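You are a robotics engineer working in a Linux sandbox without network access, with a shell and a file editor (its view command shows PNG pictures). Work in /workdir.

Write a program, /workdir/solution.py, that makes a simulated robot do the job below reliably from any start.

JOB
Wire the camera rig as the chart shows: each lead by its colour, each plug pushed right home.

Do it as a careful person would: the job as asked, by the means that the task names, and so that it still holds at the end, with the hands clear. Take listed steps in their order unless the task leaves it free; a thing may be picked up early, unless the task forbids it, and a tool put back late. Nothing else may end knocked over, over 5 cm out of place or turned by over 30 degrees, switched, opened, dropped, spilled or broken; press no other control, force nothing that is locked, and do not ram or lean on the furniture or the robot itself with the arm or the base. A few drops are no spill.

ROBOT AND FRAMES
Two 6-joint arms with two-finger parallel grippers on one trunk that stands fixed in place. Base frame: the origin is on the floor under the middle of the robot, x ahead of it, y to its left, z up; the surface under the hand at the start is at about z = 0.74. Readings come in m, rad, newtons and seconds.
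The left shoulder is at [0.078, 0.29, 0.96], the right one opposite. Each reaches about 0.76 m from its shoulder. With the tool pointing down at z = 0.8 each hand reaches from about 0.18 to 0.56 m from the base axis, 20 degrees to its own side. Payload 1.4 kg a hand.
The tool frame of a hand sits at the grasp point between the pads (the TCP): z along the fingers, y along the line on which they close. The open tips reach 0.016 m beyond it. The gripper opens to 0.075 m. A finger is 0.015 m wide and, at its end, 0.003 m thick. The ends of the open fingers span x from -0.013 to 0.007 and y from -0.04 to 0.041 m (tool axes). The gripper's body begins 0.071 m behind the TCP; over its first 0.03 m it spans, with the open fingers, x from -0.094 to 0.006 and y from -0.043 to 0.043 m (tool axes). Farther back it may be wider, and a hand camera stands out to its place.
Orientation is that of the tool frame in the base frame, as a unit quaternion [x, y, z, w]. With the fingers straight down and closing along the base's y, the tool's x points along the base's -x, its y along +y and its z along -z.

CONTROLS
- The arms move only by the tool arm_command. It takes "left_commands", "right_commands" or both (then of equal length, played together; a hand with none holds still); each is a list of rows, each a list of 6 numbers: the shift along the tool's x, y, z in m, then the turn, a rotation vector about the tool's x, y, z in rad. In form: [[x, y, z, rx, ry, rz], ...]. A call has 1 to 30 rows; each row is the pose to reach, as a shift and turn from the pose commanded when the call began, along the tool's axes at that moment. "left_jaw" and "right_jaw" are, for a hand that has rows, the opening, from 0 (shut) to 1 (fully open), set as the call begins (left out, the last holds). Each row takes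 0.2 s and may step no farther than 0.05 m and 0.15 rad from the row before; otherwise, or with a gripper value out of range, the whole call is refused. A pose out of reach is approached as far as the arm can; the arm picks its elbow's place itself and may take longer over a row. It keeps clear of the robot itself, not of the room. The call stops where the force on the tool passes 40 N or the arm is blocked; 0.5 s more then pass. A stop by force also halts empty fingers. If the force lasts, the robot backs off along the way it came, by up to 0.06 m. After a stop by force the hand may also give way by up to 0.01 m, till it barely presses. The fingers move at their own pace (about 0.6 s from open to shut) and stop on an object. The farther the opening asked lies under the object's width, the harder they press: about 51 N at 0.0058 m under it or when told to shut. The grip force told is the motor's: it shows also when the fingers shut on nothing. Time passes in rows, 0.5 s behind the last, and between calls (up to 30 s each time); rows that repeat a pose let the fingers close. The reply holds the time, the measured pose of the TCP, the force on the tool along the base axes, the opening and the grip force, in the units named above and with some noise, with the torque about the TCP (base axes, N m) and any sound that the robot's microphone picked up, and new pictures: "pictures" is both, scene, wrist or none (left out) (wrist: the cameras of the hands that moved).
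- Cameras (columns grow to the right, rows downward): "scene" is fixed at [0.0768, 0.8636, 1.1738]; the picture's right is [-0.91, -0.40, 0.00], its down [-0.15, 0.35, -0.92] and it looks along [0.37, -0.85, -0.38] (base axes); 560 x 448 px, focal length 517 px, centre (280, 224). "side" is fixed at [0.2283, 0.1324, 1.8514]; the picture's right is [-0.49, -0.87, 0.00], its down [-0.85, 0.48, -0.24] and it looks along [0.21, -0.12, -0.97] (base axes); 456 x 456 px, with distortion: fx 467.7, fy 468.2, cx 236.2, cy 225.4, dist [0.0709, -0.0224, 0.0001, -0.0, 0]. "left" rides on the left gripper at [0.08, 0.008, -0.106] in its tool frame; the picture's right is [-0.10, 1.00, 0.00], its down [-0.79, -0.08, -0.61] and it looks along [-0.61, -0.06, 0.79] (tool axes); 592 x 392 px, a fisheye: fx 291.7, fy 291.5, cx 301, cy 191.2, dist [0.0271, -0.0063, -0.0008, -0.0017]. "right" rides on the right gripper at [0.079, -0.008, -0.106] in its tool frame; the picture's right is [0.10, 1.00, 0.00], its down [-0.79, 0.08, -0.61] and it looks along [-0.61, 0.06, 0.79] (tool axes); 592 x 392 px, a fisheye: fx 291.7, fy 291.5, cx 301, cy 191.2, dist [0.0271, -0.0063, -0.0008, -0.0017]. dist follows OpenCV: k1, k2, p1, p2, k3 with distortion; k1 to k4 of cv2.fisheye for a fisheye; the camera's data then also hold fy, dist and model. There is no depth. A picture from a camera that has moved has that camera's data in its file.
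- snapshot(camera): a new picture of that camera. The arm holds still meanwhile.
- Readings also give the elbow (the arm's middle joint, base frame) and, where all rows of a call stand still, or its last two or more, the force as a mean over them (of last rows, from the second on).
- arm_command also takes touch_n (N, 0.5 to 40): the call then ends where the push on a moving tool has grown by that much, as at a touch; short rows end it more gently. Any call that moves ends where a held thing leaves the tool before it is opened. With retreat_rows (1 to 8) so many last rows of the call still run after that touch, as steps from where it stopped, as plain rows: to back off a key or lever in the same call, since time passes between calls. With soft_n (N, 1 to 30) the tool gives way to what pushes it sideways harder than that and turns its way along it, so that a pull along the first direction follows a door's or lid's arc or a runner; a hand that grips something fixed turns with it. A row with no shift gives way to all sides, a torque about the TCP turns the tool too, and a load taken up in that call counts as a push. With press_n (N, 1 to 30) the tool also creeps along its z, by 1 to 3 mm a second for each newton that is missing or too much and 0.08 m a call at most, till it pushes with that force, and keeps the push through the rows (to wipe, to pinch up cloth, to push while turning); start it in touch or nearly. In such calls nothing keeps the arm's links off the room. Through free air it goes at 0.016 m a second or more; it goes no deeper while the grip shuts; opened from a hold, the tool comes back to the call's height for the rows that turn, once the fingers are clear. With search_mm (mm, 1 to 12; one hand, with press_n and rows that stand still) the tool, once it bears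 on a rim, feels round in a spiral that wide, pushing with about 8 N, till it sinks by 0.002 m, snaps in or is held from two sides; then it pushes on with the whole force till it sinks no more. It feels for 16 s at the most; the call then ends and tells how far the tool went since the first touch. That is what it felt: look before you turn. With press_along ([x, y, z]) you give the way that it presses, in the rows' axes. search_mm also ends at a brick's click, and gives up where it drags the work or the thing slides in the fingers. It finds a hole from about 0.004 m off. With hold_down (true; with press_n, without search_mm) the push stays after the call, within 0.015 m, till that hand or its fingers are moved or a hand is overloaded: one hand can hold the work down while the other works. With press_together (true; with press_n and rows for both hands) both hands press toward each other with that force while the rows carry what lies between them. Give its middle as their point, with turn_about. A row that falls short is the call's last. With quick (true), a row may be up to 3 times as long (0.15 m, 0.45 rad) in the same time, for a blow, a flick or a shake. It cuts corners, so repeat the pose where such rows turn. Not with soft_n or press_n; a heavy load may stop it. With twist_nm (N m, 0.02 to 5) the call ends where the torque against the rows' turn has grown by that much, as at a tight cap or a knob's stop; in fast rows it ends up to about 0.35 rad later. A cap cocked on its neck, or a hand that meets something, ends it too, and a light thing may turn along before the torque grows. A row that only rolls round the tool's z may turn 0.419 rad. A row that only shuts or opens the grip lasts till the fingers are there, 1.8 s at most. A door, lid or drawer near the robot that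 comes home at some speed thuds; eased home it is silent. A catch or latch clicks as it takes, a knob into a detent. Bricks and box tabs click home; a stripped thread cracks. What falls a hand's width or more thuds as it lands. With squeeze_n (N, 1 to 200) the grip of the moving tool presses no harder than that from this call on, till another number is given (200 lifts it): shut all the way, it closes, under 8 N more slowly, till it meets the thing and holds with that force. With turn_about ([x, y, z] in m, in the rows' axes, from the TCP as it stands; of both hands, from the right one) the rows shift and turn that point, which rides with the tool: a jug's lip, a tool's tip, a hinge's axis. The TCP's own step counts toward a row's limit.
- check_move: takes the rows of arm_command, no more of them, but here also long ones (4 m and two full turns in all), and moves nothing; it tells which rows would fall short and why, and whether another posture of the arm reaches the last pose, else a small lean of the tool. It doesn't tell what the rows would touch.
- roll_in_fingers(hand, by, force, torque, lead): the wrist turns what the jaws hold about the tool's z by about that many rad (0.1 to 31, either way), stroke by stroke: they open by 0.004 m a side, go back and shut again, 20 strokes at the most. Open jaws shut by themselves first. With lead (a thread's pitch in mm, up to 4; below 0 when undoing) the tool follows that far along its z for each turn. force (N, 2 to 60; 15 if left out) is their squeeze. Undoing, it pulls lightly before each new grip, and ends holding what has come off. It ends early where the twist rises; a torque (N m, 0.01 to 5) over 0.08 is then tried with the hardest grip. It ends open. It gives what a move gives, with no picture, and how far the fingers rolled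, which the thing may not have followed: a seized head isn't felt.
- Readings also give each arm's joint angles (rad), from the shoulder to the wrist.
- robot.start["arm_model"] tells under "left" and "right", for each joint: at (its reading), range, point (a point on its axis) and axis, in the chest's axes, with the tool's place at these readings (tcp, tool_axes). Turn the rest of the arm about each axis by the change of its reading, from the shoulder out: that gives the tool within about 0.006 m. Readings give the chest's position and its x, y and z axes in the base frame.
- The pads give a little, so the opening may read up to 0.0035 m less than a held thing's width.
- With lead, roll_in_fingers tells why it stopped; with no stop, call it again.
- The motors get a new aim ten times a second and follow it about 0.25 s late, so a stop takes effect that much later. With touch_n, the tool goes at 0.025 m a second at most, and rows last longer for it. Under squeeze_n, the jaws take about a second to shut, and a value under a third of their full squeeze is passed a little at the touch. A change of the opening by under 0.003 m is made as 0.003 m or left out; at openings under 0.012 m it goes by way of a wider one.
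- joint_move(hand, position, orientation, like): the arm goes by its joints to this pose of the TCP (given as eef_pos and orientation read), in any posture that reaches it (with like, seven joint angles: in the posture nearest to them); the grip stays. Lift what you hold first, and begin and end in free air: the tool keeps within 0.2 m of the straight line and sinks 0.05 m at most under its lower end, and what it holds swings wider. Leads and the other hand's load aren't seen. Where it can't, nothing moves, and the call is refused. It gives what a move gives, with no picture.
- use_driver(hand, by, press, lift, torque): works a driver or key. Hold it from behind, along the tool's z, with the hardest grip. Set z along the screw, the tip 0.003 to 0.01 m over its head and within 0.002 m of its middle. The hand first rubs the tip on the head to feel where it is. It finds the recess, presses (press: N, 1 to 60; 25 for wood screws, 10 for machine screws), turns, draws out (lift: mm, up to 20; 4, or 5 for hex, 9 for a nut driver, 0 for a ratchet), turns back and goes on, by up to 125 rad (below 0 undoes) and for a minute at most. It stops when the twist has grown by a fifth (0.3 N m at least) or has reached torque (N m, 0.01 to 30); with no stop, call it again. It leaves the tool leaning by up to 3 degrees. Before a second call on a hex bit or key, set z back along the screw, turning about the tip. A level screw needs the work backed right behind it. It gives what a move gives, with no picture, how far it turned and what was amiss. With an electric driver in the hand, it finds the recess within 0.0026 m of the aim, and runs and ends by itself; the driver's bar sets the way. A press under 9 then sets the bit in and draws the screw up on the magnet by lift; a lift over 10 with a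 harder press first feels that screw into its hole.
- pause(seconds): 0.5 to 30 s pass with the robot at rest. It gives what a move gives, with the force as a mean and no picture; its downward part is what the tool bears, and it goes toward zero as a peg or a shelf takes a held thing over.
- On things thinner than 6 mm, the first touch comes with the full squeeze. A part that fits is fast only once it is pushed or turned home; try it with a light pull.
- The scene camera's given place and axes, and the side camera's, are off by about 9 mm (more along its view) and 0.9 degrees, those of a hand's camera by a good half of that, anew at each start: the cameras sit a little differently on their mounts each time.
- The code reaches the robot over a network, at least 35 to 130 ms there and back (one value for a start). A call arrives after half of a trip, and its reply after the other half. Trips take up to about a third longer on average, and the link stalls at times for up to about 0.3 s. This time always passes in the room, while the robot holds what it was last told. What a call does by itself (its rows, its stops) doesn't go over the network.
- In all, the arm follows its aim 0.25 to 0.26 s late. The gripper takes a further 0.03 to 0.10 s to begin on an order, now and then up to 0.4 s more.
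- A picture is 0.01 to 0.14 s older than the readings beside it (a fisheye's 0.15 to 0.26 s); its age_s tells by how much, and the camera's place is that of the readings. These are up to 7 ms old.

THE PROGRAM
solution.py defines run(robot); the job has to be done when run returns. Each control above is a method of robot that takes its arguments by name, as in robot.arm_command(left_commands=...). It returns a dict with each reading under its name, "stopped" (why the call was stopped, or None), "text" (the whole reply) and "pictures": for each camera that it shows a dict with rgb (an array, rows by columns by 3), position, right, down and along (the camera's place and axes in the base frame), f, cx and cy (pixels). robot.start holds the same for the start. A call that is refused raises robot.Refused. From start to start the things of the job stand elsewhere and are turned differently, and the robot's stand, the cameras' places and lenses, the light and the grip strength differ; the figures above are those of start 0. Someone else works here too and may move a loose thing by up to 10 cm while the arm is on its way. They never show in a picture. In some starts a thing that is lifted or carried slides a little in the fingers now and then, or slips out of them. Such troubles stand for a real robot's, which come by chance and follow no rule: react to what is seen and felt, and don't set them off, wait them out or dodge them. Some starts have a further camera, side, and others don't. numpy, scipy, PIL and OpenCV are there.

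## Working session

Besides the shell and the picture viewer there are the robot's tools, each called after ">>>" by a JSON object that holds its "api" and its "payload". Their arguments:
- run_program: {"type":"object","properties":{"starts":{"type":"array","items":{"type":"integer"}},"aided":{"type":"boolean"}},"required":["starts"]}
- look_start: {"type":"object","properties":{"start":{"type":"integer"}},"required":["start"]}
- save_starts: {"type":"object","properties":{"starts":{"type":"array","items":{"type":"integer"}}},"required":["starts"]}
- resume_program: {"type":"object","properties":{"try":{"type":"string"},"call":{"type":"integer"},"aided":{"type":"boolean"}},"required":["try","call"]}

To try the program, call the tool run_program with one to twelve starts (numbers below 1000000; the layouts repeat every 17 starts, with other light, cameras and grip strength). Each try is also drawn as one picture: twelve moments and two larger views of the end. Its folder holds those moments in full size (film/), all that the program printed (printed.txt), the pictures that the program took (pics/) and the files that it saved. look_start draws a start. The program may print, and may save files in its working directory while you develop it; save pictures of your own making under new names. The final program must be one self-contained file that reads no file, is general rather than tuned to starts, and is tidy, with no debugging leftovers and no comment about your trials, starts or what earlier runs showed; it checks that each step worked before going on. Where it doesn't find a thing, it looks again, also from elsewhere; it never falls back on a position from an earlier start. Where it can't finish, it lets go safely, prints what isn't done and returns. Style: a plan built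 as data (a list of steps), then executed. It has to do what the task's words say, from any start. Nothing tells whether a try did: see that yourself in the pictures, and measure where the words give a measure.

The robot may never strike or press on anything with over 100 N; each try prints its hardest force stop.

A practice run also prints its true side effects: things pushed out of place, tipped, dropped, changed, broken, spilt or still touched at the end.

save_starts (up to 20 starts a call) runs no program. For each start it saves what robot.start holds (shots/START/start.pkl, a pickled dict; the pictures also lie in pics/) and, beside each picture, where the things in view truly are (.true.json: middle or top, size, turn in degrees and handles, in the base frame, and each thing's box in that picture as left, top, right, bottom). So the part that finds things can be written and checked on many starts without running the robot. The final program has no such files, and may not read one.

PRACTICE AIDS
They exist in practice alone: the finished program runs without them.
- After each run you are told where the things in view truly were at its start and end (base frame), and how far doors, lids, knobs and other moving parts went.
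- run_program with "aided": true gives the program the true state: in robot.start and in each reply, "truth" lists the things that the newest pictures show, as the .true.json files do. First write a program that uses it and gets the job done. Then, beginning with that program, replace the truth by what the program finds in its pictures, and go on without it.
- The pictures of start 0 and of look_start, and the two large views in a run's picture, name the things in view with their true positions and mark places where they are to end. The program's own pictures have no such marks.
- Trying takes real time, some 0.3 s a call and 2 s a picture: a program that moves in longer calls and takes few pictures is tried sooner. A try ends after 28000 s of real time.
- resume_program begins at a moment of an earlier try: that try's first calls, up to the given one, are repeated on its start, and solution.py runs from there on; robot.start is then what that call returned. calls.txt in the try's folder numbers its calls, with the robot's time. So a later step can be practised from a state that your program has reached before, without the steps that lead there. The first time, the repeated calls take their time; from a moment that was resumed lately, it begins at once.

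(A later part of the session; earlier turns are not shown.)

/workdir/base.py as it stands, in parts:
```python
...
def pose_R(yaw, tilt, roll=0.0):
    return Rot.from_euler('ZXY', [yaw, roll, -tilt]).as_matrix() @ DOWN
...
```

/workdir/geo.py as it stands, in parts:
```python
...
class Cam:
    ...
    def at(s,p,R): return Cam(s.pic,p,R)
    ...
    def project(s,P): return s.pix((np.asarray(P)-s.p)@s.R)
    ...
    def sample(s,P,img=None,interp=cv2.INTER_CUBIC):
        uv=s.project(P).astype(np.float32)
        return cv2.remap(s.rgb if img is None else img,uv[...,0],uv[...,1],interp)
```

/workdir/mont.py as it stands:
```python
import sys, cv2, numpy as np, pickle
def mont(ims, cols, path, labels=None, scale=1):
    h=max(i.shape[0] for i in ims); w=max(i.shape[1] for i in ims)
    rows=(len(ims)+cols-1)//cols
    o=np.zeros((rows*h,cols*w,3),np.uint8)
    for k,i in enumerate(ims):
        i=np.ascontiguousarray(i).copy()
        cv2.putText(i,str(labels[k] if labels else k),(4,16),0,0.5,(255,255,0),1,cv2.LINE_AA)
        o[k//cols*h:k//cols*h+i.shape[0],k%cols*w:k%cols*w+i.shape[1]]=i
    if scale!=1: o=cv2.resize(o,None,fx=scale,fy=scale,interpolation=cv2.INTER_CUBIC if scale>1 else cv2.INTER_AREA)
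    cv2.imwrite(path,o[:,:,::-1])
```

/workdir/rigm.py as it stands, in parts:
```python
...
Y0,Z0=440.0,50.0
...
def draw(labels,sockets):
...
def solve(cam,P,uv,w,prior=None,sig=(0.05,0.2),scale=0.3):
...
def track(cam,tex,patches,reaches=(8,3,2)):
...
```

View /workdir/v/a.png

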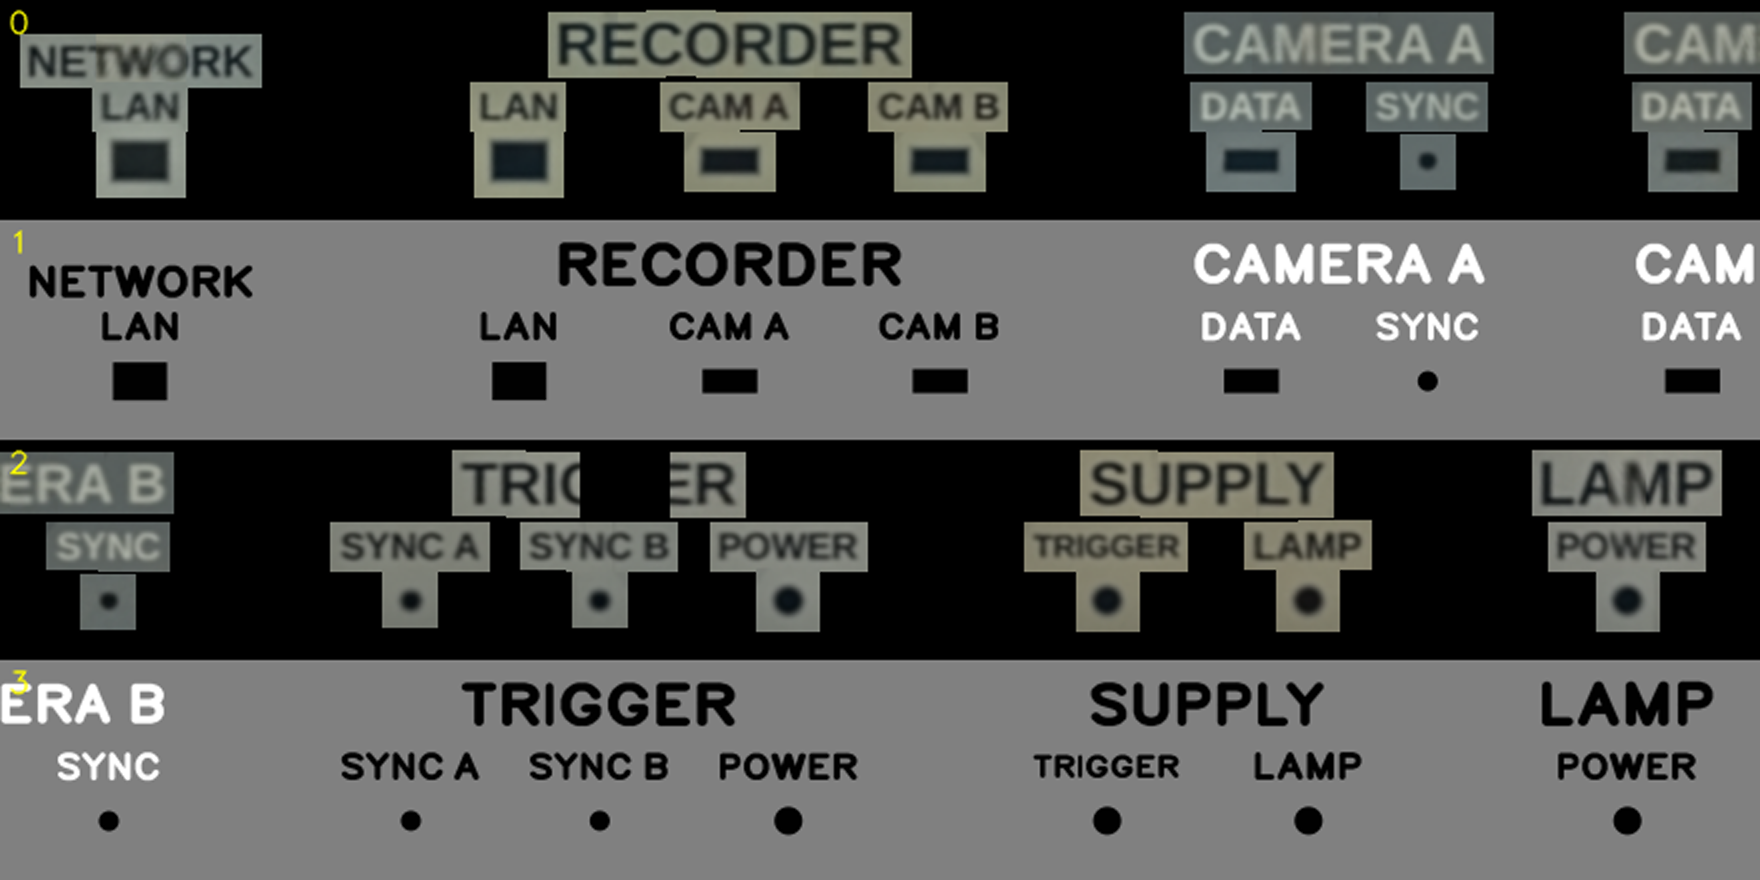

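```bash
cd /workdir; cat > m2.py <<'E'
import numpy as np, pickle
ys=np.array([386.5,296.5,246.5,196.5,122.5,80.5,17.5,-24.5,-96.5,-141.5,-186.5,-262.5,-310.5,-386.5])
kinds='lan lan usb usb usb jack usb jack jack jack dc dc dc dc'.split()
sockets=[(k,y,0.0) for k,y in zip(kinds,ys)]
names=['LAN','LAN','CAM A','CAM B','DATA','SYNC','DATA','SYNC','SYNC A','SYNC B','POWER','TRIGGER','LAMP','POWER']
ws=[18,18,28.45,28.45,23.5,24.2,23.5,24.2,32.8,32.8,32.7,34.7,25.4,32.7]
labels=[(n,y+0.1,13.0,w,5.5 if n=='TRIGGER' else 6.7,1 if 4<=i<8 else -1) for i,(n,y,w) in enumerate(zip(names,ys,ws))]
labels+=[('NETWORK',ys[0],23.7,53.2,7.8,-1),('RECORDER',ys[2],27.8,81.5,10.5,-1),('CAMERA A',ys[4:6].mean(),27.9,69.2,9.7,1),('CAMERA B',ys[6:8].mean(),27.9,68.6,9.7,1),('TRIGGER',ys[9]+.3,27.8,65.2,10.5,-1),('SUPPLY',ys[11:13].mean(),27.8,55.5,10.5,-1),('LAMP',ys[13],27.9,40.8,10.7,-1)]
E
sed -i "s/HOLE=.*/HOLE={'lan':(13.3,9.5),'usb':(13.5,6.0),'jack':(4.8,),'dc':(6.8,)}/" rigm.py
cat > kin.py <<'E'
import numpy as np
from scipy.spatial.transform import Rotation as Rot
class Kin:
    def __init__(s,start,name):
        m=start['arm_model'][name]; s.J=[0,1,3,4,5,6]
        s.q0=np.array(m['at'])[s.J]; s.pt=np.array(m['point'])[s.J]+start['chest position']; s.ax=np.array(m['axis'])[s.J]
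        s.ax/=np.linalg.norm(s.ax,axis=1)[:,None]
        s.tcp=np.array(m['tcp'])+start['chest position']; s.R0=Rot.from_matrix(np.array(m['tool_axes']).T).as_matrix()
        s.lim=np.array(m['range'])[s.J]
    def fk(s,q):
        R=np.eye(3); t=np.zeros(3); pts=[];axs=[]
        for a,p,d in zip(s.ax,s.pt,q-s.q0):
            pts.append(R@p+t); axs.append(R@a)
            r=Rot.from_rotvec(a*d).as_matrix(); t=t+R@(p-r@p); R=R@r
        p=R@s.tcp+t; axs=np.array(axs)
        return p,R@s.R0,np.vstack([np.cross(axs,p-np.array(pts)).T,axs.T])
    def ik(s,p,R,q):
        q=np.array(q,float)
        for _ in range(20):
            a,B,J=s.fk(q); e=np.r_[p-a,Rot.from_matrix(R@B.T).as_rotvec()]
            if abs(e).max()<1e-6: break
            d=np.linalg.solve(J.T@J+1e-6*np.eye(6),J.T@e); q+=d*min(1,0.4/abs(d).max())
        return q
E
cat > an1.py <<'E'
from geo import *
from rigm import *
from m2 import *
from kin import Kin
np.set_printoptions(suppress=True,linewidth=200)
tex,patches=draw(labels,sockets)
st,log=pickle.load(open('runs/003_start0/log.pkl','rb'))
out=[]
for n,p,R,r in log:
    if not r.get('pictures'): continue
    c=Cam(r['pictures'][n]); best=None
    for dz in (0,-.01,.01):
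      for dy in (0,-.012,.012):
        c0=c.at(c.p-np.array([0.545,dy+(-0.005 if n=='left' else 0.01),0.778+dz]),c.R)
        t=track(c0,tex,patches)
        if t and (best is None or (t[4]<0.5).sum()>(best[4]<0.5).sum()): best=t
        if best and (best[4]<.5).sum()>18: break
    K=Kin(st,n); q=np.array(r[n+'_joint angles'])[K.J]
    mp=np.array(r[n+'_eef_pos']); mR=Rot.from_quat(r[n+'_orientation']).as_matrix()
    a,B,J=K.fk(q); qc=K.ik(p,R,q)
    tc=best[0]
    dR=tc.R@c.R.T; tp=tc.p+dR@(mp-c.p)
    out.append((n,p,R,mp,mR,q,qc,tp,dR@mR))
    print(n[0],np.round(p*1000),'fk',np.round((a-mp)*1000,1),'dq',np.round((q-qc)*1000).astype(int),'off',np.round((mp-tp)*1000,1),np.round(np.degrees(Rot.from_matrix(dR).as_rotvec()),2),(best[4]<.5).sum(),np.round(np.median(best[4]),2))
pickle.dump(out,open('an1.pkl','wb'))
E
python3 an1.py
```

```text
l [505. 420. 790.] fk [-0.  -0.2  0.3] dq [ -2 -16   8   9   1  -4] off [537.1   7.2 785.9] [-1.77  3.13  0.79] 15 0.16
l [505. 380. 790.] fk [ 0.4 -0.2  0.5] dq [ 0 12  9 -3 -6 -5] off [537.4   7.2 786.5] [-1.43  3.28  0.61] 15 0.15
l [505. 340. 790.] fk [ 0.7 -0.1  0.5] dq [ 2  9  2  0 -5 -2] off [537.5   4.9 786.4] [-1.01  3.19  0.68] 19 0.15
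l [505. 300. 790.] fk [-0.1  0.4  0.2] dq [ 3 14  2 -1 -5  0] off [537.4   3.2 786.4] [-0.53  3.05  0.72] 25 0.14
l [505. 260. 790.] fk [ 0.2  0.3 -0.1] dq [ 0  8 11 -7 -5 -3] off [536.8   0.9 786.3] [-0.14  2.91  0.71] 23 0.11
l [505. 220. 790.] fk [ 0.2 -0.3  0.1] dq [ -1 -10  16 -16  -7  -4] off [536.2  -1.1 785.7] [0.26 2.86 0.65] 28 0.13
l [505. 180. 790.] fk [-0.2  0.6 -0.2] dq [ -3 -16  18 -11  -7  -6] off [535.7  -2.2 785.8] [0.63 2.77 0.58] 32 0.13
l [505. 140. 790.] fk [ 0.3 -0.4  0.5] dq [ -1 -14  16 -14  -8  -4] off [535.   -3.8 785.9] [1.03 2.59 0.61] 32 0.11
l [505. 100. 790.] fk [-0.2  0.  -0.1] dq [ -5 -15  20 -14  -8  -7] off [534.3  -5.6 786.1] [1.36 2.47 0.63] 34 0.12
l [505.  60. 790.] fk [-0.1 -0.6  0.5] dq [ -5 -11  10 -14  -9  -8] off [533.3  -7.2 786.2] [1.67 2.4  0.64] 38 0.12
l [505.  20. 790.] fk [-0.2  0.2 -0.4] dq [ -1 -11  13 -13  -7  -4] off [532.5  -8.1 786.4] [1.98 2.12 0.62] 35 0.14
l [505. -20. 790.] fk [-0.4  0.1 -0.5] dq [  1 -13  20 -16  -6  -4] off [531.7 -10.  786.8] [2.23 2.02 0.73] 29 0.15
l [479.  20. 808.] fk [-0.1  0.4 -0.5] dq [ 3 10  6 -2  6  8] off [535.8  -5.8 786.9] [2.28 2.13 0.71] 28 0.14
l [484.  65. 827.] fk [ 0.1  0.2 -0.4] dq [ 0 18 -6  5 -8 -3] off [533.3  -7.1 788.6] [1.91 2.26 0.41] 45 0.11
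l [476. 110. 828.] fk [-0.1  0.3 -0.4] dq [ 0 -9  9 -8  0 -4] off [534.6  -5.5 784.8] [1.47 2.16 0.56] 33 0.13
l [486. 155. 801.] fk [-0.3  0.4 -0.2] dq [ 4 13  3 -3 -3  4] off [535.   -3.8 785.8] [1.03 2.47 0.6 ] 32 0.11
l [486. 200. 816.] fk [ 0.1  0.  -0.2] dq [ 3 11  1 -1  5  9] off [537.4  -0.1 787.3] [0.61 2.9  0.58] 34 0.11
l [461. 245. 804.] fk [-0.3  0.4 -0.5] dq [  5  16 -10  12  -7  -5] off [535.8   0.4 788.5] [0.22 2.75 0.36] 30 0.11
l [478. 290. 812.] fk [-0.2  0.   0.1] dq [ 5  6 -2  7 -1 -1] off [534.5   0.8 788.5] [-0.04  2.49  0.27] 20 0.12
l [481. 335. 820.] fk [-0.  -0.   0.1] dq [  2 -16  16  -8   5   6] off [536.7   4.6 786.3] [-0.86  2.89  0.58] 26 0.14
l [464. 380. 822.] fk [0.  0.4 0.1] dq [ 0 -4 11 -7  2  4] off [538.    7.  785.9] [-1.39  3.08  0.97] 20 0.12
l [500. 150. 790.] fk [-0.7  0.3 -0.8] dq [  3 -16  14  -9  -5  -2] off [535.2  -3.5 785.9] [0.97 2.62 0.62] 30 0.14
l [500. 152. 790.] fk [-0.7  0.1 -0.8] dq [  4 -13  10  -6  -5   2] off [535.7  -2.3 785.9] [0.96 2.64 0.5 ] 30 0.14
l [500. 154. 790.] fk [ 0.2  0.1 -0.2] dq [  4 -11   3  -4  -3   4] off [535.7  -2.1 786. ] [0.95 2.62 0.5 ] 30 0.13
l [500. 156. 790.] fk [-0.7 -0.1 -0.6] dq [ 6 -9  1 -2 -1  4] off [535.8  -2.  785.9] [0.94 2.62 0.48] 30 0.13
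l [500. 158. 790.] fk [-0.2  0.4 -0. ] dq [ 3 -7  0 -2  0  3] off [536.  -2. 786.] [0.93 2.69 0.47] 30 0.14
l [500. 156. 790.] fk [-0.  -0.1 -0.2] dq [ 2 -9  4 -5 -1  1] off [535.5  -3.4 785.9] [0.96 2.68 0.59] 29 0.13
l [500. 154. 790.] fk [ 0.  -0.3 -0.3] dq [ -1 -10   8  -7  -3  -3] off [535.   -4.1 785.8] [0.94 2.68 0.68] 29 0.13
l [500. 152. 790.] fk [-0.2 -0.5 -0.3] dq [ -3 -10   8  -6  -5  -5] off [534.7  -4.9 785.9] [0.95 2.7  0.75] 30 0.14
l [500. 150. 790.] fk [ 0.1 -0.3 -0.1] dq [ -2 -11   7  -5  -7  -4] off [535.2  -4.7 785.8] [0.96 2.65 0.73] 30 0.13
l [500. 148. 790.] fk [-0.6  0.3 -0.6] dq [-1 -8  7 -6 -6 -3] off [534.8  -4.6 786. ] [0.99 2.62 0.75] 30 0.14
l [500. 146. 790.] fk [-0.4  0.5 -0.6] dq [-4 -8  9 -7 -8 -5] off [535.1  -4.7 786. ] [0.99 2.64 0.75] 30 0.14
l [500. 144. 790.] fk [-0.2  0.2 -0.6] dq [-3 -9  9 -6 -8 -4] off [534.8  -5.  786.1] [1.02 2.6  0.76] 30 0.15
l [500. 146. 790.] fk [-0.8  0.  -0.8] dq [ 0 -6  5 -3 -6 -2] off [535.1  -3.8 786.1] [1.01 2.62 0.69] 30 0.14
l [500. 148. 790.] fk [-0.6  0.8 -0.6] dq [ 1 -4  0 -1 -4  2] off [535.5  -3.  786.3] [1.01 2.64 0.57] 30 0.14
l [500. 150. 790.] fk [ 0.4  0.6 -0.2] dq [ 3 -2 -4  0 -3  5] off [535.7  -2.4 786.1] [1.02 2.62 0.51] 30 0.14
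l [500. 150. 792.] fk [-0.   0.7 -0.5] dq [ 3  2 -2 -4 -3  5] off [535.8  -2.3 786.3] [1.02 2.6  0.51] 30 0.14
l [500. 150. 794.] fk [0.2 0.5 0.3] dq [ 3  4  0 -8 -3  5] off [535.8  -2.4 786.4] [1.03 2.62 0.51] 30 0.15
l [500. 150. 796.] fk [0.5 0.1 0. ] dq [ 3  8  2 -9 -3  5] off [535.9  -2.3 786.5] [1.   2.63 0.51] 30 0.14
l [500. 150. 798.] fk [0.  0.4 0.1] dq [ 3 12  5 -8 -3  5] off [535.9  -2.2 786.5] [1.01 2.64 0.51] 29 0.12
l [500. 150. 796.] fk [ 0.2 -0.   0. ] dq [ 2  8  2 -2 -3  3] off [535.8  -2.1 786.4] [1.02 2.63 0.5 ] 29 0.11
l [500. 150. 794.] fk [0.3 0.1 0.1] dq [ 2  4  0  2 -3  3] off [535.5  -2.5 786.3] [1.01 2.66 0.53] 30 0.12
l [500. 150. 792.] fk [-0.9  0.1 -1. ] dq [ 2  2  0  3 -3  3] off [535.6  -2.5 786.2] [0.99 2.64 0.5 ] 29 0.13
l [500. 150. 790.] fk [-0.6  0.2 -0.8] dq [ 2 -2 -2  4 -3  3] off [535.7  -2.5 786.3] [1.   2.63 0.53] 29 0.14
l [500. 150. 788.] fk [-0.4  0.1 -0.5] dq [ 2 -6 -2  4 -3  3] off [535.6  -2.5 786.2] [0.99 2.61 0.53] 30 0.13
l [500. 150. 786.] fk [-0.1 -0.  -0. ] dq [  2 -10   1   2  -3   3] off [535.6  -2.5 786.1] [0.99 2.64 0.52] 29 0.13
l [500. 150. 784.] fk [-0.5  0.1 -0.2] dq [  2 -13   1   1  -3   3] off [535.7  -2.4 786.1] [1.01 2.61 0.53] 30 0.14
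l [500. 150. 786.] fk [-0.4  0.  -0.2] dq [ 2 -9  3 -5 -3  3] off [535.7  -2.4 786.1] [1.01 2.6  0.53] 30 0.14
l [500. 150. 788.] fk [-0.  -0.2  0.2] dq [ 2 -5  3 -8 -3  3] off [535.7  -2.5 786.3] [1.   2.62 0.53] 30 0.14
l [500. 150. 790.] fk [-0.4  0.1 -0.1] dq [ 2 -1  5 -7 -3  3] off [535.5  -2.8 786.3] [1.01 2.65 0.54] 30 0.12
l [502. 150. 790.] fk [-0.4 -0.4 -0.1] dq [ 3 -7 12 -8 -2  2] off [535.7  -2.4 786. ] [1.01 2.63 0.53] 30 0.13
l [504. 150. 790.] fk [-0.1  0.3 -0.1] dq [  3 -13  13  -7  -1   3] off [535.7  -2.3 785.9] [0.99 2.63 0.51] 30 0.14
l [506. 150. 790.] fk [-0.2  0.1 -0.2] dq [  2 -13  13  -9  -1   3] off [535.8  -2.  785.8] [0.99 2.63 0.53] 30 0.15
l [508. 150. 790.] fk [0.1 0.1 0.2] dq [  2 -12  12  -8   0   3] off [535.8  -2.3 785.9] [0.97 2.65 0.52] 31 0.14
l [506. 150. 790.] fk [-0.1  0.3 -0.3] dq [ 0 -6  1 -3 -1  2] off [535.7  -2.5 786.1] [0.98 2.62 0.53] 31 0.15
l [504. 150. 790.] fk [ 0.2  0.3 -0.3] dq [-1  0 -8  2 -1  0] off [535.8  -2.6 786.2] [0.99 2.64 0.53] 30 0.15
l [502. 150. 790.] fk [ 0.   0.1 -0.5] dq [-1  6 -5  2 -2 -1] off [535.   -3.1 786.2] [0.97 2.62 0.59] 30 0.13
l [500. 150. 790.] fk [-0.6 -0.1 -0.6] dq [ 0 12  0  2 -3 -2] off [535.2  -3.6 786.4] [0.97 2.7  0.63] 28 0.12
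l [498. 150. 790.] fk [-0.2 -0.3 -0.3] dq [-2 14 -3  5 -3 -4] off [535.4  -3.9 786.7] [1.   2.74 0.63] 27 0.12
l [496. 150. 790.] fk [-0.5 -0.2 -0.3] dq [-1 15 -1  2 -4 -5] off [535.1  -4.2 786.7] [1.02 2.77 0.72] 27 0.11
l [494. 150. 790.] fk [-0.3  0.1 -0.4] dq [-3 14 -2  4 -5 -6] off [535.1  -4.7 786.8] [1.01 2.78 0.75] 27 0.11
l [496. 150. 790.] fk [-0.2 -0.  -0.3] dq [-1  8  9 -1 -4 -4] off [535.   -4.7 786.7] [1.01 2.77 0.74] 27 0.11
l [498. 150. 790.] fk [-0.3 -0.4  0.1] dq [ 0  2 15 -5 -3 -3] off [535.   -4.3 786.7] [0.99 2.71 0.71] 27 0.12
l [500. 150. 790.] fk [0.2 0.3 0.2] dq [ 0 -4 10 -5 -3 -1] off [536.2  -4.6 786.9] [1.04 2.81 0.68] 28 0.13
r [ 505. -420.  790.] fk [-0.1  0.1  0.1] dq [ -4 -10   3   6   1  -7] off [549.5   4.8 776.6] [ 3.45  1.15 -0.47] 14 0.16
r [ 505. -380.  790.] fk [-0.   0.4 -0.3] dq [ 3 19 -7  7 -6 -2] off [549.1   4.7 776.9] [ 3.14  1.54 -0.31] 22 0.16
r [ 505. -340.  790.] fk [-0.2  0.3 -0.4] dq [ 2 18 -1 -2 -6 -2] off [549.    6.2 776.8] [ 2.79  1.83 -0.28] 24 0.12
r [ 505. -300.  790.] fk [-0.3 -0.   0.1] dq [ 2 16 -2 -1 -5 -2] off [549.3   7.7 776.5] [ 2.4   1.84 -0.32] 24 0.12
r [ 505. -260.  790.] fk [-0.3 -0.  -0.3] dq [ 5 11  8 -7 -5  0] off [549.3   9.5 776.6] [ 1.98  2.17 -0.33] 32 0.12
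r [ 505. -220.  790.] fk [-0.5 -0.4 -0.7] dq [  3  -5   9 -12  -5   0] off [548.8  11.4 776.6] [ 1.55  2.31 -0.21] 38 0.13
r [ 505. -180.  790.] fk [-0.4  0.2 -0.2] dq [  1 -10   6  -6  -7  -3] off [548.6  12.9 776.6] [ 1.19  2.33 -0.23] 36 0.13
r [ 505. -140.  790.] fk [-0.   0.2 -0.1] dq [ -1 -14  11  -8  -8  -4] off [548.2  14.1 777.1] [ 0.78  2.32 -0.25] 37 0.14
r [ 505. -100.  790.] fk [-0.3 -0.  -0.4] dq [  1 -11  13 -14  -6  -4] off [547.1  15.9 777.2] [ 0.42  2.37 -0.31] 42 0.14
r [505. -60. 790.] fk [ 0.3 -0.4 -0.2] dq [ -5 -11  14 -16  -7  -7] off [546.7  17.  778. ] [ 0.05  2.36 -0.31] 40 0.17
r [505. -20. 790.] fk [0.  0.1 0.3] dq [ -2 -15  18 -15  -7  -4] off [546.1  18.2 778.7] [-0.3   2.25 -0.35] 37 0.15
r [505.  20. 790.] fk [ 0.  -0.4 -0.6] dq [  3 -11  16 -13  -6  -1] off [545.2  19.3 779.4] [-0.64  2.41 -0.42] 39 0.14
r [475. -20. 827.] fk [-0.7 -0.2 -0.4] dq [ 4 14 -2  4  7  3] off [543.5  19.6 779.5] [-0.44  2.34 -0.16] 25 0.15
r [477. -65. 810.] fk [-0.2  0.2 -0.6] dq [ 4 18 -5  2 -8 -6] off [546.9  16.4 778.8] [-0.1   2.44 -0.17] 39 0.14
r [ 472. -110.  827.] fk [-0.6 -0.2 -0.8] dq [  4  21 -16  14  -8  -4] off [551.1  12.  781. ] [0.06 2.44 0.  ] 35 0.13
r [ 463. -155.  825.] fk [-0.2  0.   0.4] dq [ 5  0 11 -8  7  3] off [546.6  14.3 776.4] [ 0.74  2.37 -0.33] 31 0.14
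r [ 486. -200.  802.] fk [-0.1  0.5  0.1] dq [  7 -12  15 -15  -2  -4] off [549.3   9.7 774.9] [ 1.36  2.31 -0.25] 41 0.12
r [ 474. -245.  824.] fk [-0.3 -0.2 -0.5] dq [ 3 13 -2 -9  7  3] off [549.9   7.4 774.4] [ 1.72  2.06 -0.6 ] 31 0.12
r [ 472. -290.  806.] fk [ 0.2 -0.1 -0. ] dq [ 3 19 -5 -3 -6 -1] off [552.3   3.2 779.8] [2.09 2.09 0.11] 26 0.17
r [ 469. -335.  820.] fk [0.5 0.  0.5] dq [-2 12 -6  1  3 -1] off [552.3   2.7 783.5] [2.24 2.12 0.51] 28 0.1
r [ 471. -380.  803.] fk [ 0.1 -0.3  0. ] dq [-2 -6  2 -2  4  3] off [548.8   4.2 782.5] [3.09 1.39 0.46] 19 0.14
r [ 500. -150.  790.] fk [-0.3  0.  -0.5] dq [ -2 -13  10 -10 -10  -9] off [548.2  14.3 777.1] [ 0.85  2.29 -0.3 ] 36 0.13
r [ 500. -148.  790.] fk [-0.3 -0.  -0.6] dq [ -2 -15  11 -10  -8  -8] off [547.7  15.7 777.3] [ 0.88  2.28 -0.4 ] 36 0.13
r [ 500. -146.  790.] fk [-0.   0.3 -0.1] dq [ -4 -12  10 -12 -10  -9] off [548.   15.2 777.4] [ 0.84  2.35 -0.37] 35 0.15
r [ 500. -144.  790.] fk [-0.2 -0.4 -0.1] dq [ -4 -15  13 -13  -8  -9] off [547.7  15.3 777.1] [ 0.82  2.38 -0.36] 36 0.14
r [ 500. -142.  790.] fk [0.1 0.4 0.5] dq [ -3 -15  14 -14  -7 -10] off [547.7  15.3 777.3] [ 0.78  2.38 -0.36] 37 0.13
r [ 500. -144.  790.] fk [0.2 0.2 0.3] dq [ -1 -13   9 -11  -6  -6] off [547.9  14.7 777.5] [ 0.78  2.38 -0.32] 38 0.13
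r [ 500. -146.  790.] fk [0.3 0.2 0.5] dq [  1 -10   5  -8  -4  -2] off [548.4  13.6 777. ] [ 0.8   2.39 -0.21] 37 0.13
r [ 500. -148.  790.] fk [-0.7  0.2  0. ] dq [ 5 -8  4 -6 -4  2] off [548.7  13.2 777.2] [ 0.81  2.36 -0.17] 38 0.13
r [ 500. -150.  790.] fk [ 0.1  0.1 -0. ] dq [ 5 -6  3 -5 -3  3] off [548.8  12.9 777.2] [ 0.82  2.37 -0.15] 37 0.14
r [ 500. -152.  790.] fk [0.4 0.3 0.4] dq [ 4 -3 -1 -3 -1  3] off [548.7  12.8 777.3] [ 0.8   2.35 -0.18] 36 0.13
r [ 500. -154.  790.] fk [ 0.1 -0.1  0. ] dq [ 4 -1 -2 -2  1  2] off [548.5  12.8 777.2] [ 0.81  2.36 -0.19] 36 0.15
r [ 500. -156.  790.] fk [-0.5 -0.1 -0.2] dq [ 4  1  1 -2  3  3] off [548.3  12.6 777.2] [ 0.89  2.31 -0.17] 36 0.15
r [ 500. -154.  790.] fk [-0.4  0.3  0. ] dq [ 2 -1  5 -4  1 -1] off [548.5  13.5 776.9] [ 0.87  2.37 -0.24] 36 0.15
r [ 500. -152.  790.] fk [-0.4  0.  -0.2] dq [-1 -3 10 -7 -1 -4] off [548.   14.7 777.1] [ 0.85  2.33 -0.36] 36 0.15
r [ 500. -150.  790.] fk [-0.1 -0.1  0.1] dq [-4 -6 12 -7 -3 -6] off [547.8  15.1 777.1] [ 0.84  2.33 -0.42] 36 0.15
r [ 500. -150.  792.] fk [ 0.  -0.3  0.4] dq [-2 -2 10 -9 -3 -4] off [547.8  15.  777.2] [ 0.83  2.38 -0.43] 36 0.14
r [ 500. -150.  794.] fk [-0.  -0.8 -0.2] dq [-2  2 12 -8 -1 -4] off [547.6  14.9 777.4] [ 0.9   2.19 -0.42] 36 0.14
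r [ 500. -150.  796.] fk [-0.1 -0.7 -0.2] dq [-2  6  9 -7 -1 -4] off [548.   15.  777.3] [ 0.84  2.41 -0.45] 36 0.15
r [ 500. -150.  798.] fk [-0.1  0.3 -0.2] dq [  0  10  10 -11  -1  -4] off [548.   15.1 777.3] [ 0.84  2.41 -0.43] 36 0.15
r [ 500. -150.  796.] fk [-0.1  0.2 -0.1] dq [ 0  6  7 -4 -1 -4] off [548.   15.2 777.1] [ 0.84  2.43 -0.43] 36 0.15
r [ 500. -150.  794.] fk [0.  0.1 0.1] dq [ 0  2  5  0 -1 -4] off [548.   15.2 776.9] [ 0.83  2.42 -0.43] 36 0.15
r [ 500. -150.  792.] fk [-0.1  0.   0.1] dq [ 0 -2  3  6 -1 -4] off [547.9  15.2 777. ] [ 0.83  2.39 -0.43] 36 0.15
r [ 500. -150.  790.] fk [0.1 0.3 0.3] dq [ 0 -6  1  5 -1 -4] off [548.   14.9 776.9] [ 0.84  2.36 -0.42] 36 0.13
r [ 500. -150.  788.] fk [ 0.2 -0.7  0.4] dq [ -2 -10  -1   3  -1  -4] off [548.2  14.9 777. ] [ 0.8   2.34 -0.38] 35 0.15
r [ 500. -150.  786.] fk [-0.  -0.3 -0.1] dq [ -2 -12  -1   3  -1  -4] off [548.   14.6 776.7] [ 0.84  2.32 -0.36] 34 0.13
r [ 500. -150.  784.] fk [ 0.3 -0.1  0.5] dq [ -2 -13  -3   1  -1  -4] off [547.9  14.7 776.9] [ 0.82  2.31 -0.35] 34 0.14
r [ 500. -150.  786.] fk [0.1 0.4 0.4] dq [ 0 -9 -1 -5 -1 -4] off [547.8  15.  777. ] [ 0.82  2.3  -0.39] 34 0.13
r [ 500. -150.  788.] fk [ 0.4 -0.2  0.3] dq [ -2  -5   1 -10  -1  -4] off [547.9  14.7 777.1] [ 0.82  2.34 -0.36] 34 0.13
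r [ 500. -150.  790.] fk [ 0.1  0.1 -0.2] dq [  0  -1   3 -12  -1  -4] off [547.9  14.9 777.6] [ 0.82  2.32 -0.39] 34 0.13
r [ 502. -150.  790.] fk [ 0.6 -0.3  0.2] dq [  0  -7  12 -14   0  -3] off [548.1  14.7 777.2] [ 0.81  2.35 -0.37] 34 0.14
r [ 504. -150.  790.] fk [ 0.3 -0.5  0. ] dq [ -1 -11  11 -12  -1  -1] off [548.2  14.  777.1] [ 0.82  2.25 -0.3 ] 36 0.14
r [ 506. -150.  790.] fk [0.2 0.1 0.3] dq [  1 -13  13 -12  -1   0] off [548.3  13.5 776.9] [ 0.85  2.34 -0.24] 36 0.14
r [ 508. -150.  790.] fk [-0.5  0.1 -0.4] dq [  2 -14  16 -12   0   1] off [548.4  13.5 776.8] [ 0.83  2.35 -0.25] 36 0.13
r [ 506. -150.  790.] fk [-0.4 -0.2 -0.5] dq [ 1 -8  5 -7 -1  0] off [548.4  13.7 777. ] [ 0.82  2.35 -0.28] 36 0.13
r [ 504. -150.  790.] fk [ 0.1 -0.2 -0.1] dq [ 1 -2 -3 -3  1 -1] off [548.   14.3 776.9] [ 0.83  2.32 -0.34] 36 0.15
r [ 502. -150.  790.] fk [ 0.3 -0.4 -0.2] dq [ 0  4 -5  0  0 -3] off [548.1  14.6 777. ] [ 0.82  2.35 -0.38] 34 0.14
r [ 500. -150.  790.] fk [-0.2  0.2 -0.3] dq [ 0 10 -4  4 -1 -4] off [548.1  14.6 777.1] [ 0.85  2.44 -0.41] 35 0.15
r [ 498. -150.  790.] fk [-0.  -0.2  0. ] dq [-2 14 -1  2 -1 -4] off [548.1  15.1 777.2] [ 0.84  2.44 -0.45] 34 0.14
r [ 496. -150.  790.] fk [-0.8 -0.4 -0.2] dq [-3 14 -1  4 -2 -5] off [547.6  15.1 777.7] [ 0.84  2.5  -0.44] 34 0.14
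r [ 494. -150.  790.] fk [ 0.1 -0.  -0.1] dq [-5 17 -4  2 -3 -7] off [547.8  15.  777.4] [ 0.84  2.46 -0.45] 34 0.14
r [ 496. -150.  790.] fk [ 0.1 -0.1 -0.1] dq [-3 11  7 -3 -2 -5] off [547.8  15.  777.3] [ 0.84  2.42 -0.46] 34 0.16
r [ 498. -150.  790.] fk [-0.2  0.1 -0.2] dq [-2  4 18 -7 -1 -4] off [547.9  14.8 777.3] [ 0.85  2.41 -0.44] 34 0.14
r [ 500. -150.  790.] fk [-0.5 -0.2 -0. ] dq [  0  -2  15 -10  -1  -2] off [548.1  14.8 777.3] [ 0.85  2.4  -0.39] 36 0.14
```

```bash
cd /workdir; cat > an2.py <<'E'
from geo import *
from kin import Kin
from scipy.optimize import least_squares
np.set_printoptions(suppress=True,linewidth=200,precision=2)
st,log=pickle.load(open('runs/003_start0/log.pkl','rb'))
out=pickle.load(open('an1.pkl','rb'))
for n in ('left','right'):
    K=Kin(st,n); T=[];D=[]
    for m,p,R,r in log:
        if m!=n: continue
        q=np.array(r[n+'_joint angles'])[K.J]; qc=K.ik(p,R,q); J=K.fk(q)[2]
        T.append(J.T@np.r_[r[n+'_contact_force'],r[n+'_ft_torque']]); D.append(q-qc)
    T=np.array(T);D=np.array(D)
    for j in range(6): print(n,j,np.polyfit(D[:,j],T[:,j],1),np.corrcoef(D[:,j],T[:,j])[0,1].round(2))
    O=[o for o in out if o[0]==n][:22]
    def res(x):
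        e=[]
        Rr=Rot.from_rotvec([0,0,x[9]]).as_matrix()
        for _,p,R,mp,mR,q,qc,tp,tR in O:
            q=K.ik(mp,mR,q)
            a,B,_=K.fk(q+x[:6]); a=a+B@x[10:13]; B=B@Rot.from_rotvec(x[13:16]).as_matrix()
            e.append(np.r_[(Rr.T@(a-x[6:9])-tp)*1000,Rot.from_matrix(Rr.T@B@tR.T).as_rotvec()*200])
        return np.r_[np.ravel(e),x[:6]/0.03,x[10:13]/0.004,x[13:16]/0.007]
    x0=np.zeros(16); x0[6:9]=[.54,0,.78]
    r=least_squares(res,x0)
    print(np.degrees(r.x[:6]),r.x[6:9]*1000,np.degrees(r.x[9]),r.x[10:13]*1000,np.degrees(r.x[13:]),r.fun[:132].reshape(-1,6).std(0))
E
python3 an2.py
```

```text
left 0 [29.41 -0.02] 0.28
left 1 [-4.81  0.06] -0.22
left 2 [40.53 -0.09] 0.69
left 3 [-27.85  -0.01] -0.58
left 4 [-7.02 -0.03] -0.25
left 5 [ 5.49 -0.01] 0.48
[0.   0.18 0.94 2.96 0.36 0.78] [520.29   0.29 777.92] 0.007570948867579684 [-1.77 -3.15  0.97] [ 0.52 -1.   -0.02] [0.58 0.85 0.71 0.85 0.44 0.35]
right 0 [13.02 -0.09] 0.16
right 1 [0.02 0.03] 0.0
right 2 [36.85 -0.08] 0.69
right 3 [-22.23  -0.05] -0.57
right 4 [0.37 0.02] 0.02
right 5 [ 3.58 -0.01] 0.3
[-0.    0.46  1.07  1.92 -2.11  0.38] [520.32   7.11 774.25] 0.6362128195105657 [  6.06  -7.2  -10.12] [-0.08 -1.48  0.08] [0.62 0.76 0.73 1.22 0.41 0.32]
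```

```bash
cd /workdir; python3 - <<'E'
from geo import *
from mont import mont
ims=[]
for s in (0,2,4,7):
    d=pickle.load(open(f'shots/{s}/start.pkl','rb'))
    for n in ('left','right'):
        c=Cam(d['pictures'][n]); p=np.array(d[n+'_eef_pos']); R=Rot.from_quat(d[n+'_orientation']).as_matrix()
        im=cv2.resize(c.rgb,None,fx=3,fy=3,interpolation=cv2.INTER_CUBIC)
        for P in ([0,0,0],[0,.0375,0],[0,-.0375,0],[0.006,.0375,.016],[0.006,-.0375,.016],[-.013,.0375,.016],[-.013,-.0375,.016]):
            u=c.project(p+R@P)*3+1
            cv2.circle(im,(int(u[0]),int(u[1])),3,(255,0,0),-1)
        ims.append(np.rot90(im[380:680,570:1350],2))
        print(s,n,np.round(R.T@(c.p-p),4),np.round(R.T@c.R,3).T.tolist(),c.f,c.c,c.k)
mont(ims,2,'v/a.png')
E
```

```text
0 left [ 0.0791  0.0084 -0.1067] [[-0.096, 0.995, 0.002], [-0.788, -0.075, -0.611], [-0.608, -0.06, 0.792]] [291.7 291.5] [301.  191.2] [ 0.0271 -0.0063 -0.0008 -0.0017]
0 right [ 0.0795 -0.0083 -0.107 ] [[0.1, 0.995, 0.001], [-0.787, 0.079, -0.612], [-0.609, 0.06, 0.791]] [291.7 291.5] [301.  191.2] [ 0.0271 -0.0063 -0.0008 -0.0017]
2 left [ 0.0797  0.0072 -0.1065] [[-0.098, 0.995, 0.002], [-0.787, -0.077, -0.612], [-0.609, -0.061, 0.791]] [291.7 291.5] [301.  191.2] [ 0.0271 -0.0063 -0.0008 -0.0017]
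2 right [ 0.0791 -0.0074 -0.1071] [[0.097, 0.995, 0.001], [-0.787, 0.077, -0.613], [-0.61, 0.058, 0.79]] [291.7 291.5] [301.  191.2] [ 0.0271 -0.0063 -0.0008 -0.0017]
4 left [ 0.0789  0.0082 -0.1068] [[-0.096, 0.995, 0.0], [-0.789, -0.076, -0.61], [-0.607, -0.059, 0.792]] [291.7 291.5] [301.  191.2] [ 0.0271 -0.0063 -0.0008 -0.0017]
4 right [ 0.0802 -0.0077 -0.1075] [[0.099, 0.995, 0.002], [-0.788, 0.079, -0.61], [-0.607, 0.059, 0.792]] [291.7 291.5] [301.  191.2] [ 0.0271 -0.0063 -0.0008 -0.0017]
7 left [ 0.079   0.0073 -0.1069] [[-0.095, 0.995, -0.001], [-0.787, -0.076, -0.612], [-0.609, -0.058, 0.791]] [291.7 291.5] [301.  191.2] [ 0.0271 -0.0063 -0.0008 -0.0017]
7 right [ 0.0798 -0.0077 -0.1072] [[0.099, 0.995, -0.002], [-0.787, 0.077, -0.612], [-0.609, 0.062, 0.791]] [291.7 291.5] [301.  191.2] [ 0.0271 -0.0063 -0.0008 -0.0017]
```

View /workdir/v/a.png

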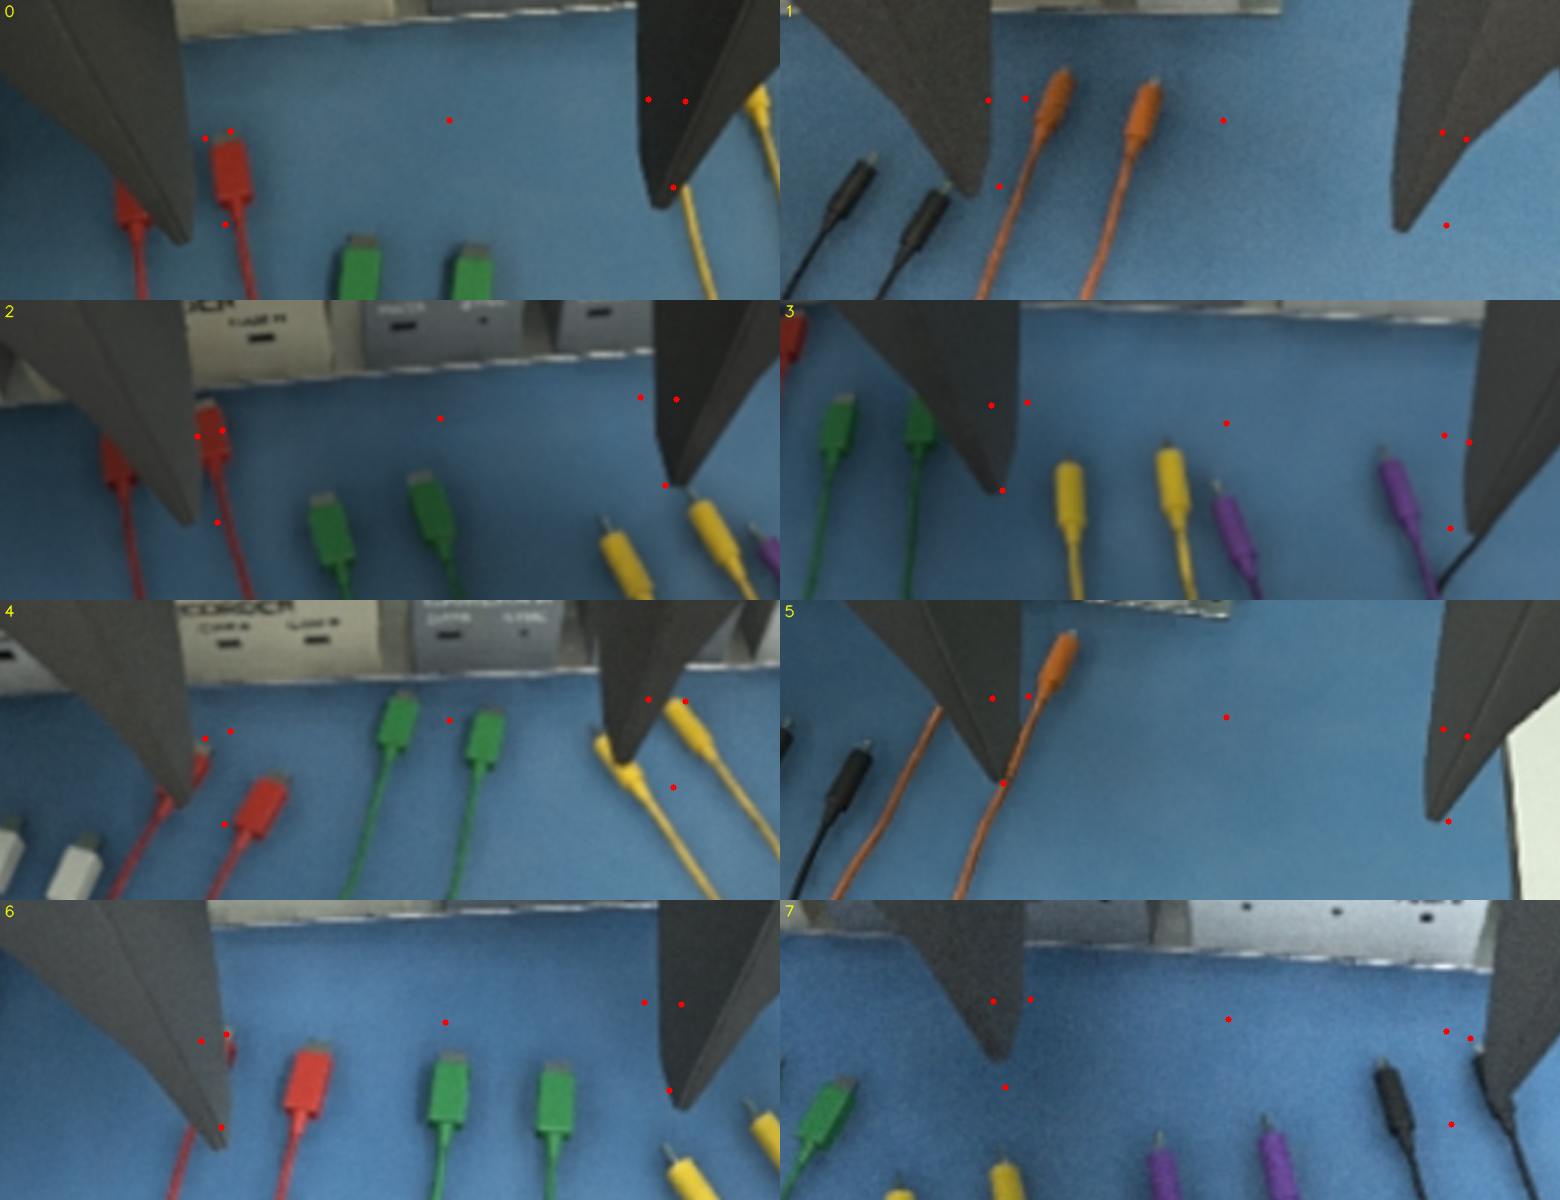

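```bash
cd /workdir; cat > an3.py <<'E'
from geo import *
from rigm import *
from m2 import *
from kin import Kin
from base import pose_R
import time
np.set_printoptions(suppress=True,linewidth=200,precision=2)
tex,patches=draw(labels,sockets)
import rigm
def coarse(c):
    gray=cv2.cvtColor(c.rgb,cv2.COLOR_RGB2GRAY).astype(np.float32)
    t=cv2.GaussianBlur(tex,(0,0),2.4)[::3,::3]
    cands=[]
    ys_=np.arange(.65,-.65,-.0015); zs=np.arange(.87,.70,-.0015)
    for x in np.arange(.47,.66,.015):
        P=np.stack(np.broadcast_arrays(x,ys_[None],zs[:,None]),-1)
        rect=c.sample(P,gray)
        for text,y,z,w,h,sg in labels[14:]:
            cx=round((Y0-y)/1.5); a=int((w/2+5)/1.5)
            r=cv2.matchTemplate(rect,t[9:39,max(0,cx-a):cx+a+1],cv2.TM_CCOEFF_NORMED)
            _,v,_,(u,w_)=cv2.minMaxLoc(r)
            cands.append((v,text,x,ys_[u+a]-y/1000,zs[w_]-(Z0-9*1.5)/1000))
    return sorted(cands,reverse=True)
for s in range(17):
    d=pickle.load(open(f'shots/{s}/start.pkl','rb'))
    for n in ('left','right'):
        c=Cam(d['pictures'][n]); t0=time.time()
        cs=coarse(c); best=None
        for v,text,*o in cs[:5]:
            t=track(c.at(c.p-o,c.R),tex,patches,(6,6,3,2))
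            if t and (best is None or (t[4]<0.5).sum()>(best[4]<0.5).sum()): best=t
        if best:
            dR=c.R@best[0].R.T
            print(s,n,cs[0][:2],np.array(cs[0][2:]),(best[4]<.5).sum(),len(best[4]),np.median(best[4]).round(2),np.degrees(Rot.from_matrix(dR).as_rotvec()),(c.p-dR@best[0].p)*1000,round(time.time()-t0,1))
        else: print(s,n,cs[0])
K=Kin(d,'left')
for tilt in (15,20,25,30,35,40):
    o=[]
    for y in (0.45,0.3,0.1,0.05,0,-0.05):
        q=K.q0
        for x in np.arange(0.4,0.8,0.005):
            q=K.ik(np.array([x,y,0.785]),pose_R(0,np.radians(tilt)),q)
            if np.linalg.norm(K.fk(q)[0]-[x,y,0.785])>1e-3 or q[2]>2.6 or q[1]>2.0: break
        o.append(round(x,3))
    print(tilt,np.array(o)*1000,q)
E
python3 an3.py
```

```text
0 left (0.8991577625274658, 'CAMERA A', np.float64(0.545), np.float64(-0.015499999999979613), np.float64(0.7900000000000016))
0 right (0.8544354438781738, 'LAMP', np.float64(0.545), np.float64(-0.007499999999962259), np.float64(0.7675000000000024))
1 left (0.8046157956123352, 'CAMERA B', np.float64(0.545), np.float64(0.10900000000001969), np.float64(0.7690000000000023))
1 right (0.8879403471946716, 'LAMP', np.float64(0.53), np.float64(-0.0029999999999625326), np.float64(0.779500000000002))
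2 left (0.9078059792518616, 'NETWORK', np.float64(0.53), np.float64(0.002500000000009439), np.float64(0.7900000000000016))
2 right (0.9035999774932861, 'LAMP', np.float64(0.545), np.float64(-0.0149999999999621), np.float64(0.7810000000000019))
3 left (0.8984040021896362, 'NETWORK', np.float64(0.56), np.float64(0.10000000000000592), np.float64(0.7825000000000019))
3 right (0.8858564496040344, 'CAMERA B', np.float64(0.53), np.float64(0.09550000000002018), np.float64(0.7825000000000019))
4 left (0.8366687297821045, 'CAMERA B', np.float64(0.545), np.float64(0.10000000000002002), np.float64(0.7765000000000021))
4 right (0.8410854935646057, 'CAMERA A', np.float64(0.56), np.float64(-0.08149999999997723), np.float64(0.7810000000000019))
5 left (0.8844748735427856, 'NETWORK', np.float64(0.56), np.float64(0.011500000000009114), np.float64(0.7735000000000022))
5 right (0.9155961871147156, 'LAMP', np.float64(0.515), np.float64(0.012000000000037148), np.float64(0.7885000000000016))
6 left (0.8435109257698059, 'CAMERA B', np.float64(0.53), np.float64(0.10750000000001975), np.float64(0.7855000000000018))
6 right (0.8761614561080933, 'NETWORK', np.float64(0.56), np.float64(0.025000000000008626), np.float64(0.7705000000000023))
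7 left (0.9226658344268799, 'CAMERA A', np.float64(0.545), np.float64(-0.01999999999997945), np.float64(0.7900000000000016))
7 right (0.9060630798339844, 'LAMP', np.float64(0.53), np.float64(-0.005999999999962202), np.float64(0.7960000000000014))
8 left (0.8875119090080261, 'CAMERA A', np.float64(0.545), np.float64(0.017500000000019195), np.float64(0.7630000000000026))
8 right (0.9216050505638123, 'LAMP', np.float64(0.56), np.float64(-0.0149999999999621), np.float64(0.7750000000000021))
9 left (0.8116445541381836, 'TRIGGER', np.float64(0.56), np.float64(-0.1027999999999677), np.float64(0.7765000000000021))
9 right (0.8257133364677429, 'LAMP', np.float64(0.5), np.float64(-0.09599999999995895), np.float64(0.7855000000000018))
10 left (0.8553930521011353, 'LAMP', np.float64(0.53), np.float64(-0.0284999999999615), np.float64(0.8245000000000003))
10 right (0.9368866086006165, 'LAMP', np.float64(0.53), np.float64(0.0030000000000372506), np.float64(0.8020000000000012))
11 left (0.890177309513092, 'LAMP', np.float64(0.56), np.float64(-0.03299999999996145), np.float64(0.8140000000000007))
11 right (0.8457558155059814, 'NETWORK', np.float64(0.6050000000000001), np.float64(0.0535000000000076), np.float64(0.7930000000000015))
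12 left (0.8987424969673157, 'CAMERA A', np.float64(0.545), np.float64(-0.0004999999999801552), np.float64(0.7810000000000019))
12 right (0.8841967582702637, 'CAMERA B', np.float64(0.5750000000000001), np.float64(0.014500000000023102), np.float64(0.7825000000000019))
13 left (0.8541556596755981, 'CAMERA A', np.float64(0.545), np.float64(0.0010000000000197906), np.float64(0.779500000000002))
13 right (0.910193681716919, 'LAMP', np.float64(0.545), np.float64(-0.01799999999996177), np.float64(0.7615000000000026))
14 left (0.838891863822937, 'NETWORK', np.float64(0.5), np.float64(0.010000000000009168), np.float64(0.7810000000000019))
14 right (0.8661350607872009, 'LAMP', np.float64(0.53), np.float64(0.01050000000003709), np.float64(0.7705000000000023))
15 left (0.8766650557518005, 'LAMP', np.float64(0.5750000000000001), np.float64(-0.03149999999996139), np.float64(0.7840000000000018))
15 right (0.9279280304908752, 'LAMP', np.float64(0.53), np.float64(0.0045000000000373075), np.float64(0.7975000000000013))
16 left (0.8980218768119812, 'CAMERA B', np.float64(0.53), np.float64(0.10750000000001975), np.float64(0.7750000000000021))
16 right (0.8496483564376831, 'LAMP', np.float64(0.53), np.float64(-0.008999999999962316), np.float64(0.779500000000002))
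15 [595. 615. 575. 550. 520. 485.] [0.69 1.38 0.35 1.2  1.74 0.67]
20 [615. 635. 600. 575. 545. 505.] [0.68 1.37 0.39 1.11 1.79 0.65]
25 [635. 655. 620. 595. 565. 530.] [0.67 1.44 0.26 1.09 1.84 0.63]
30 [655. 680. 640. 620. 590. 550.] [0.67 1.42 0.31 0.98 1.88 0.6 ]
35 [680. 700. 660. 640. 610. 570.] [0.66 1.34 0.52 0.78 1.93 0.57]
40 [700. 720. 680. 660. 630. 595.] [0.65 1.45 0.33 0.78 1.97 0.53]
```

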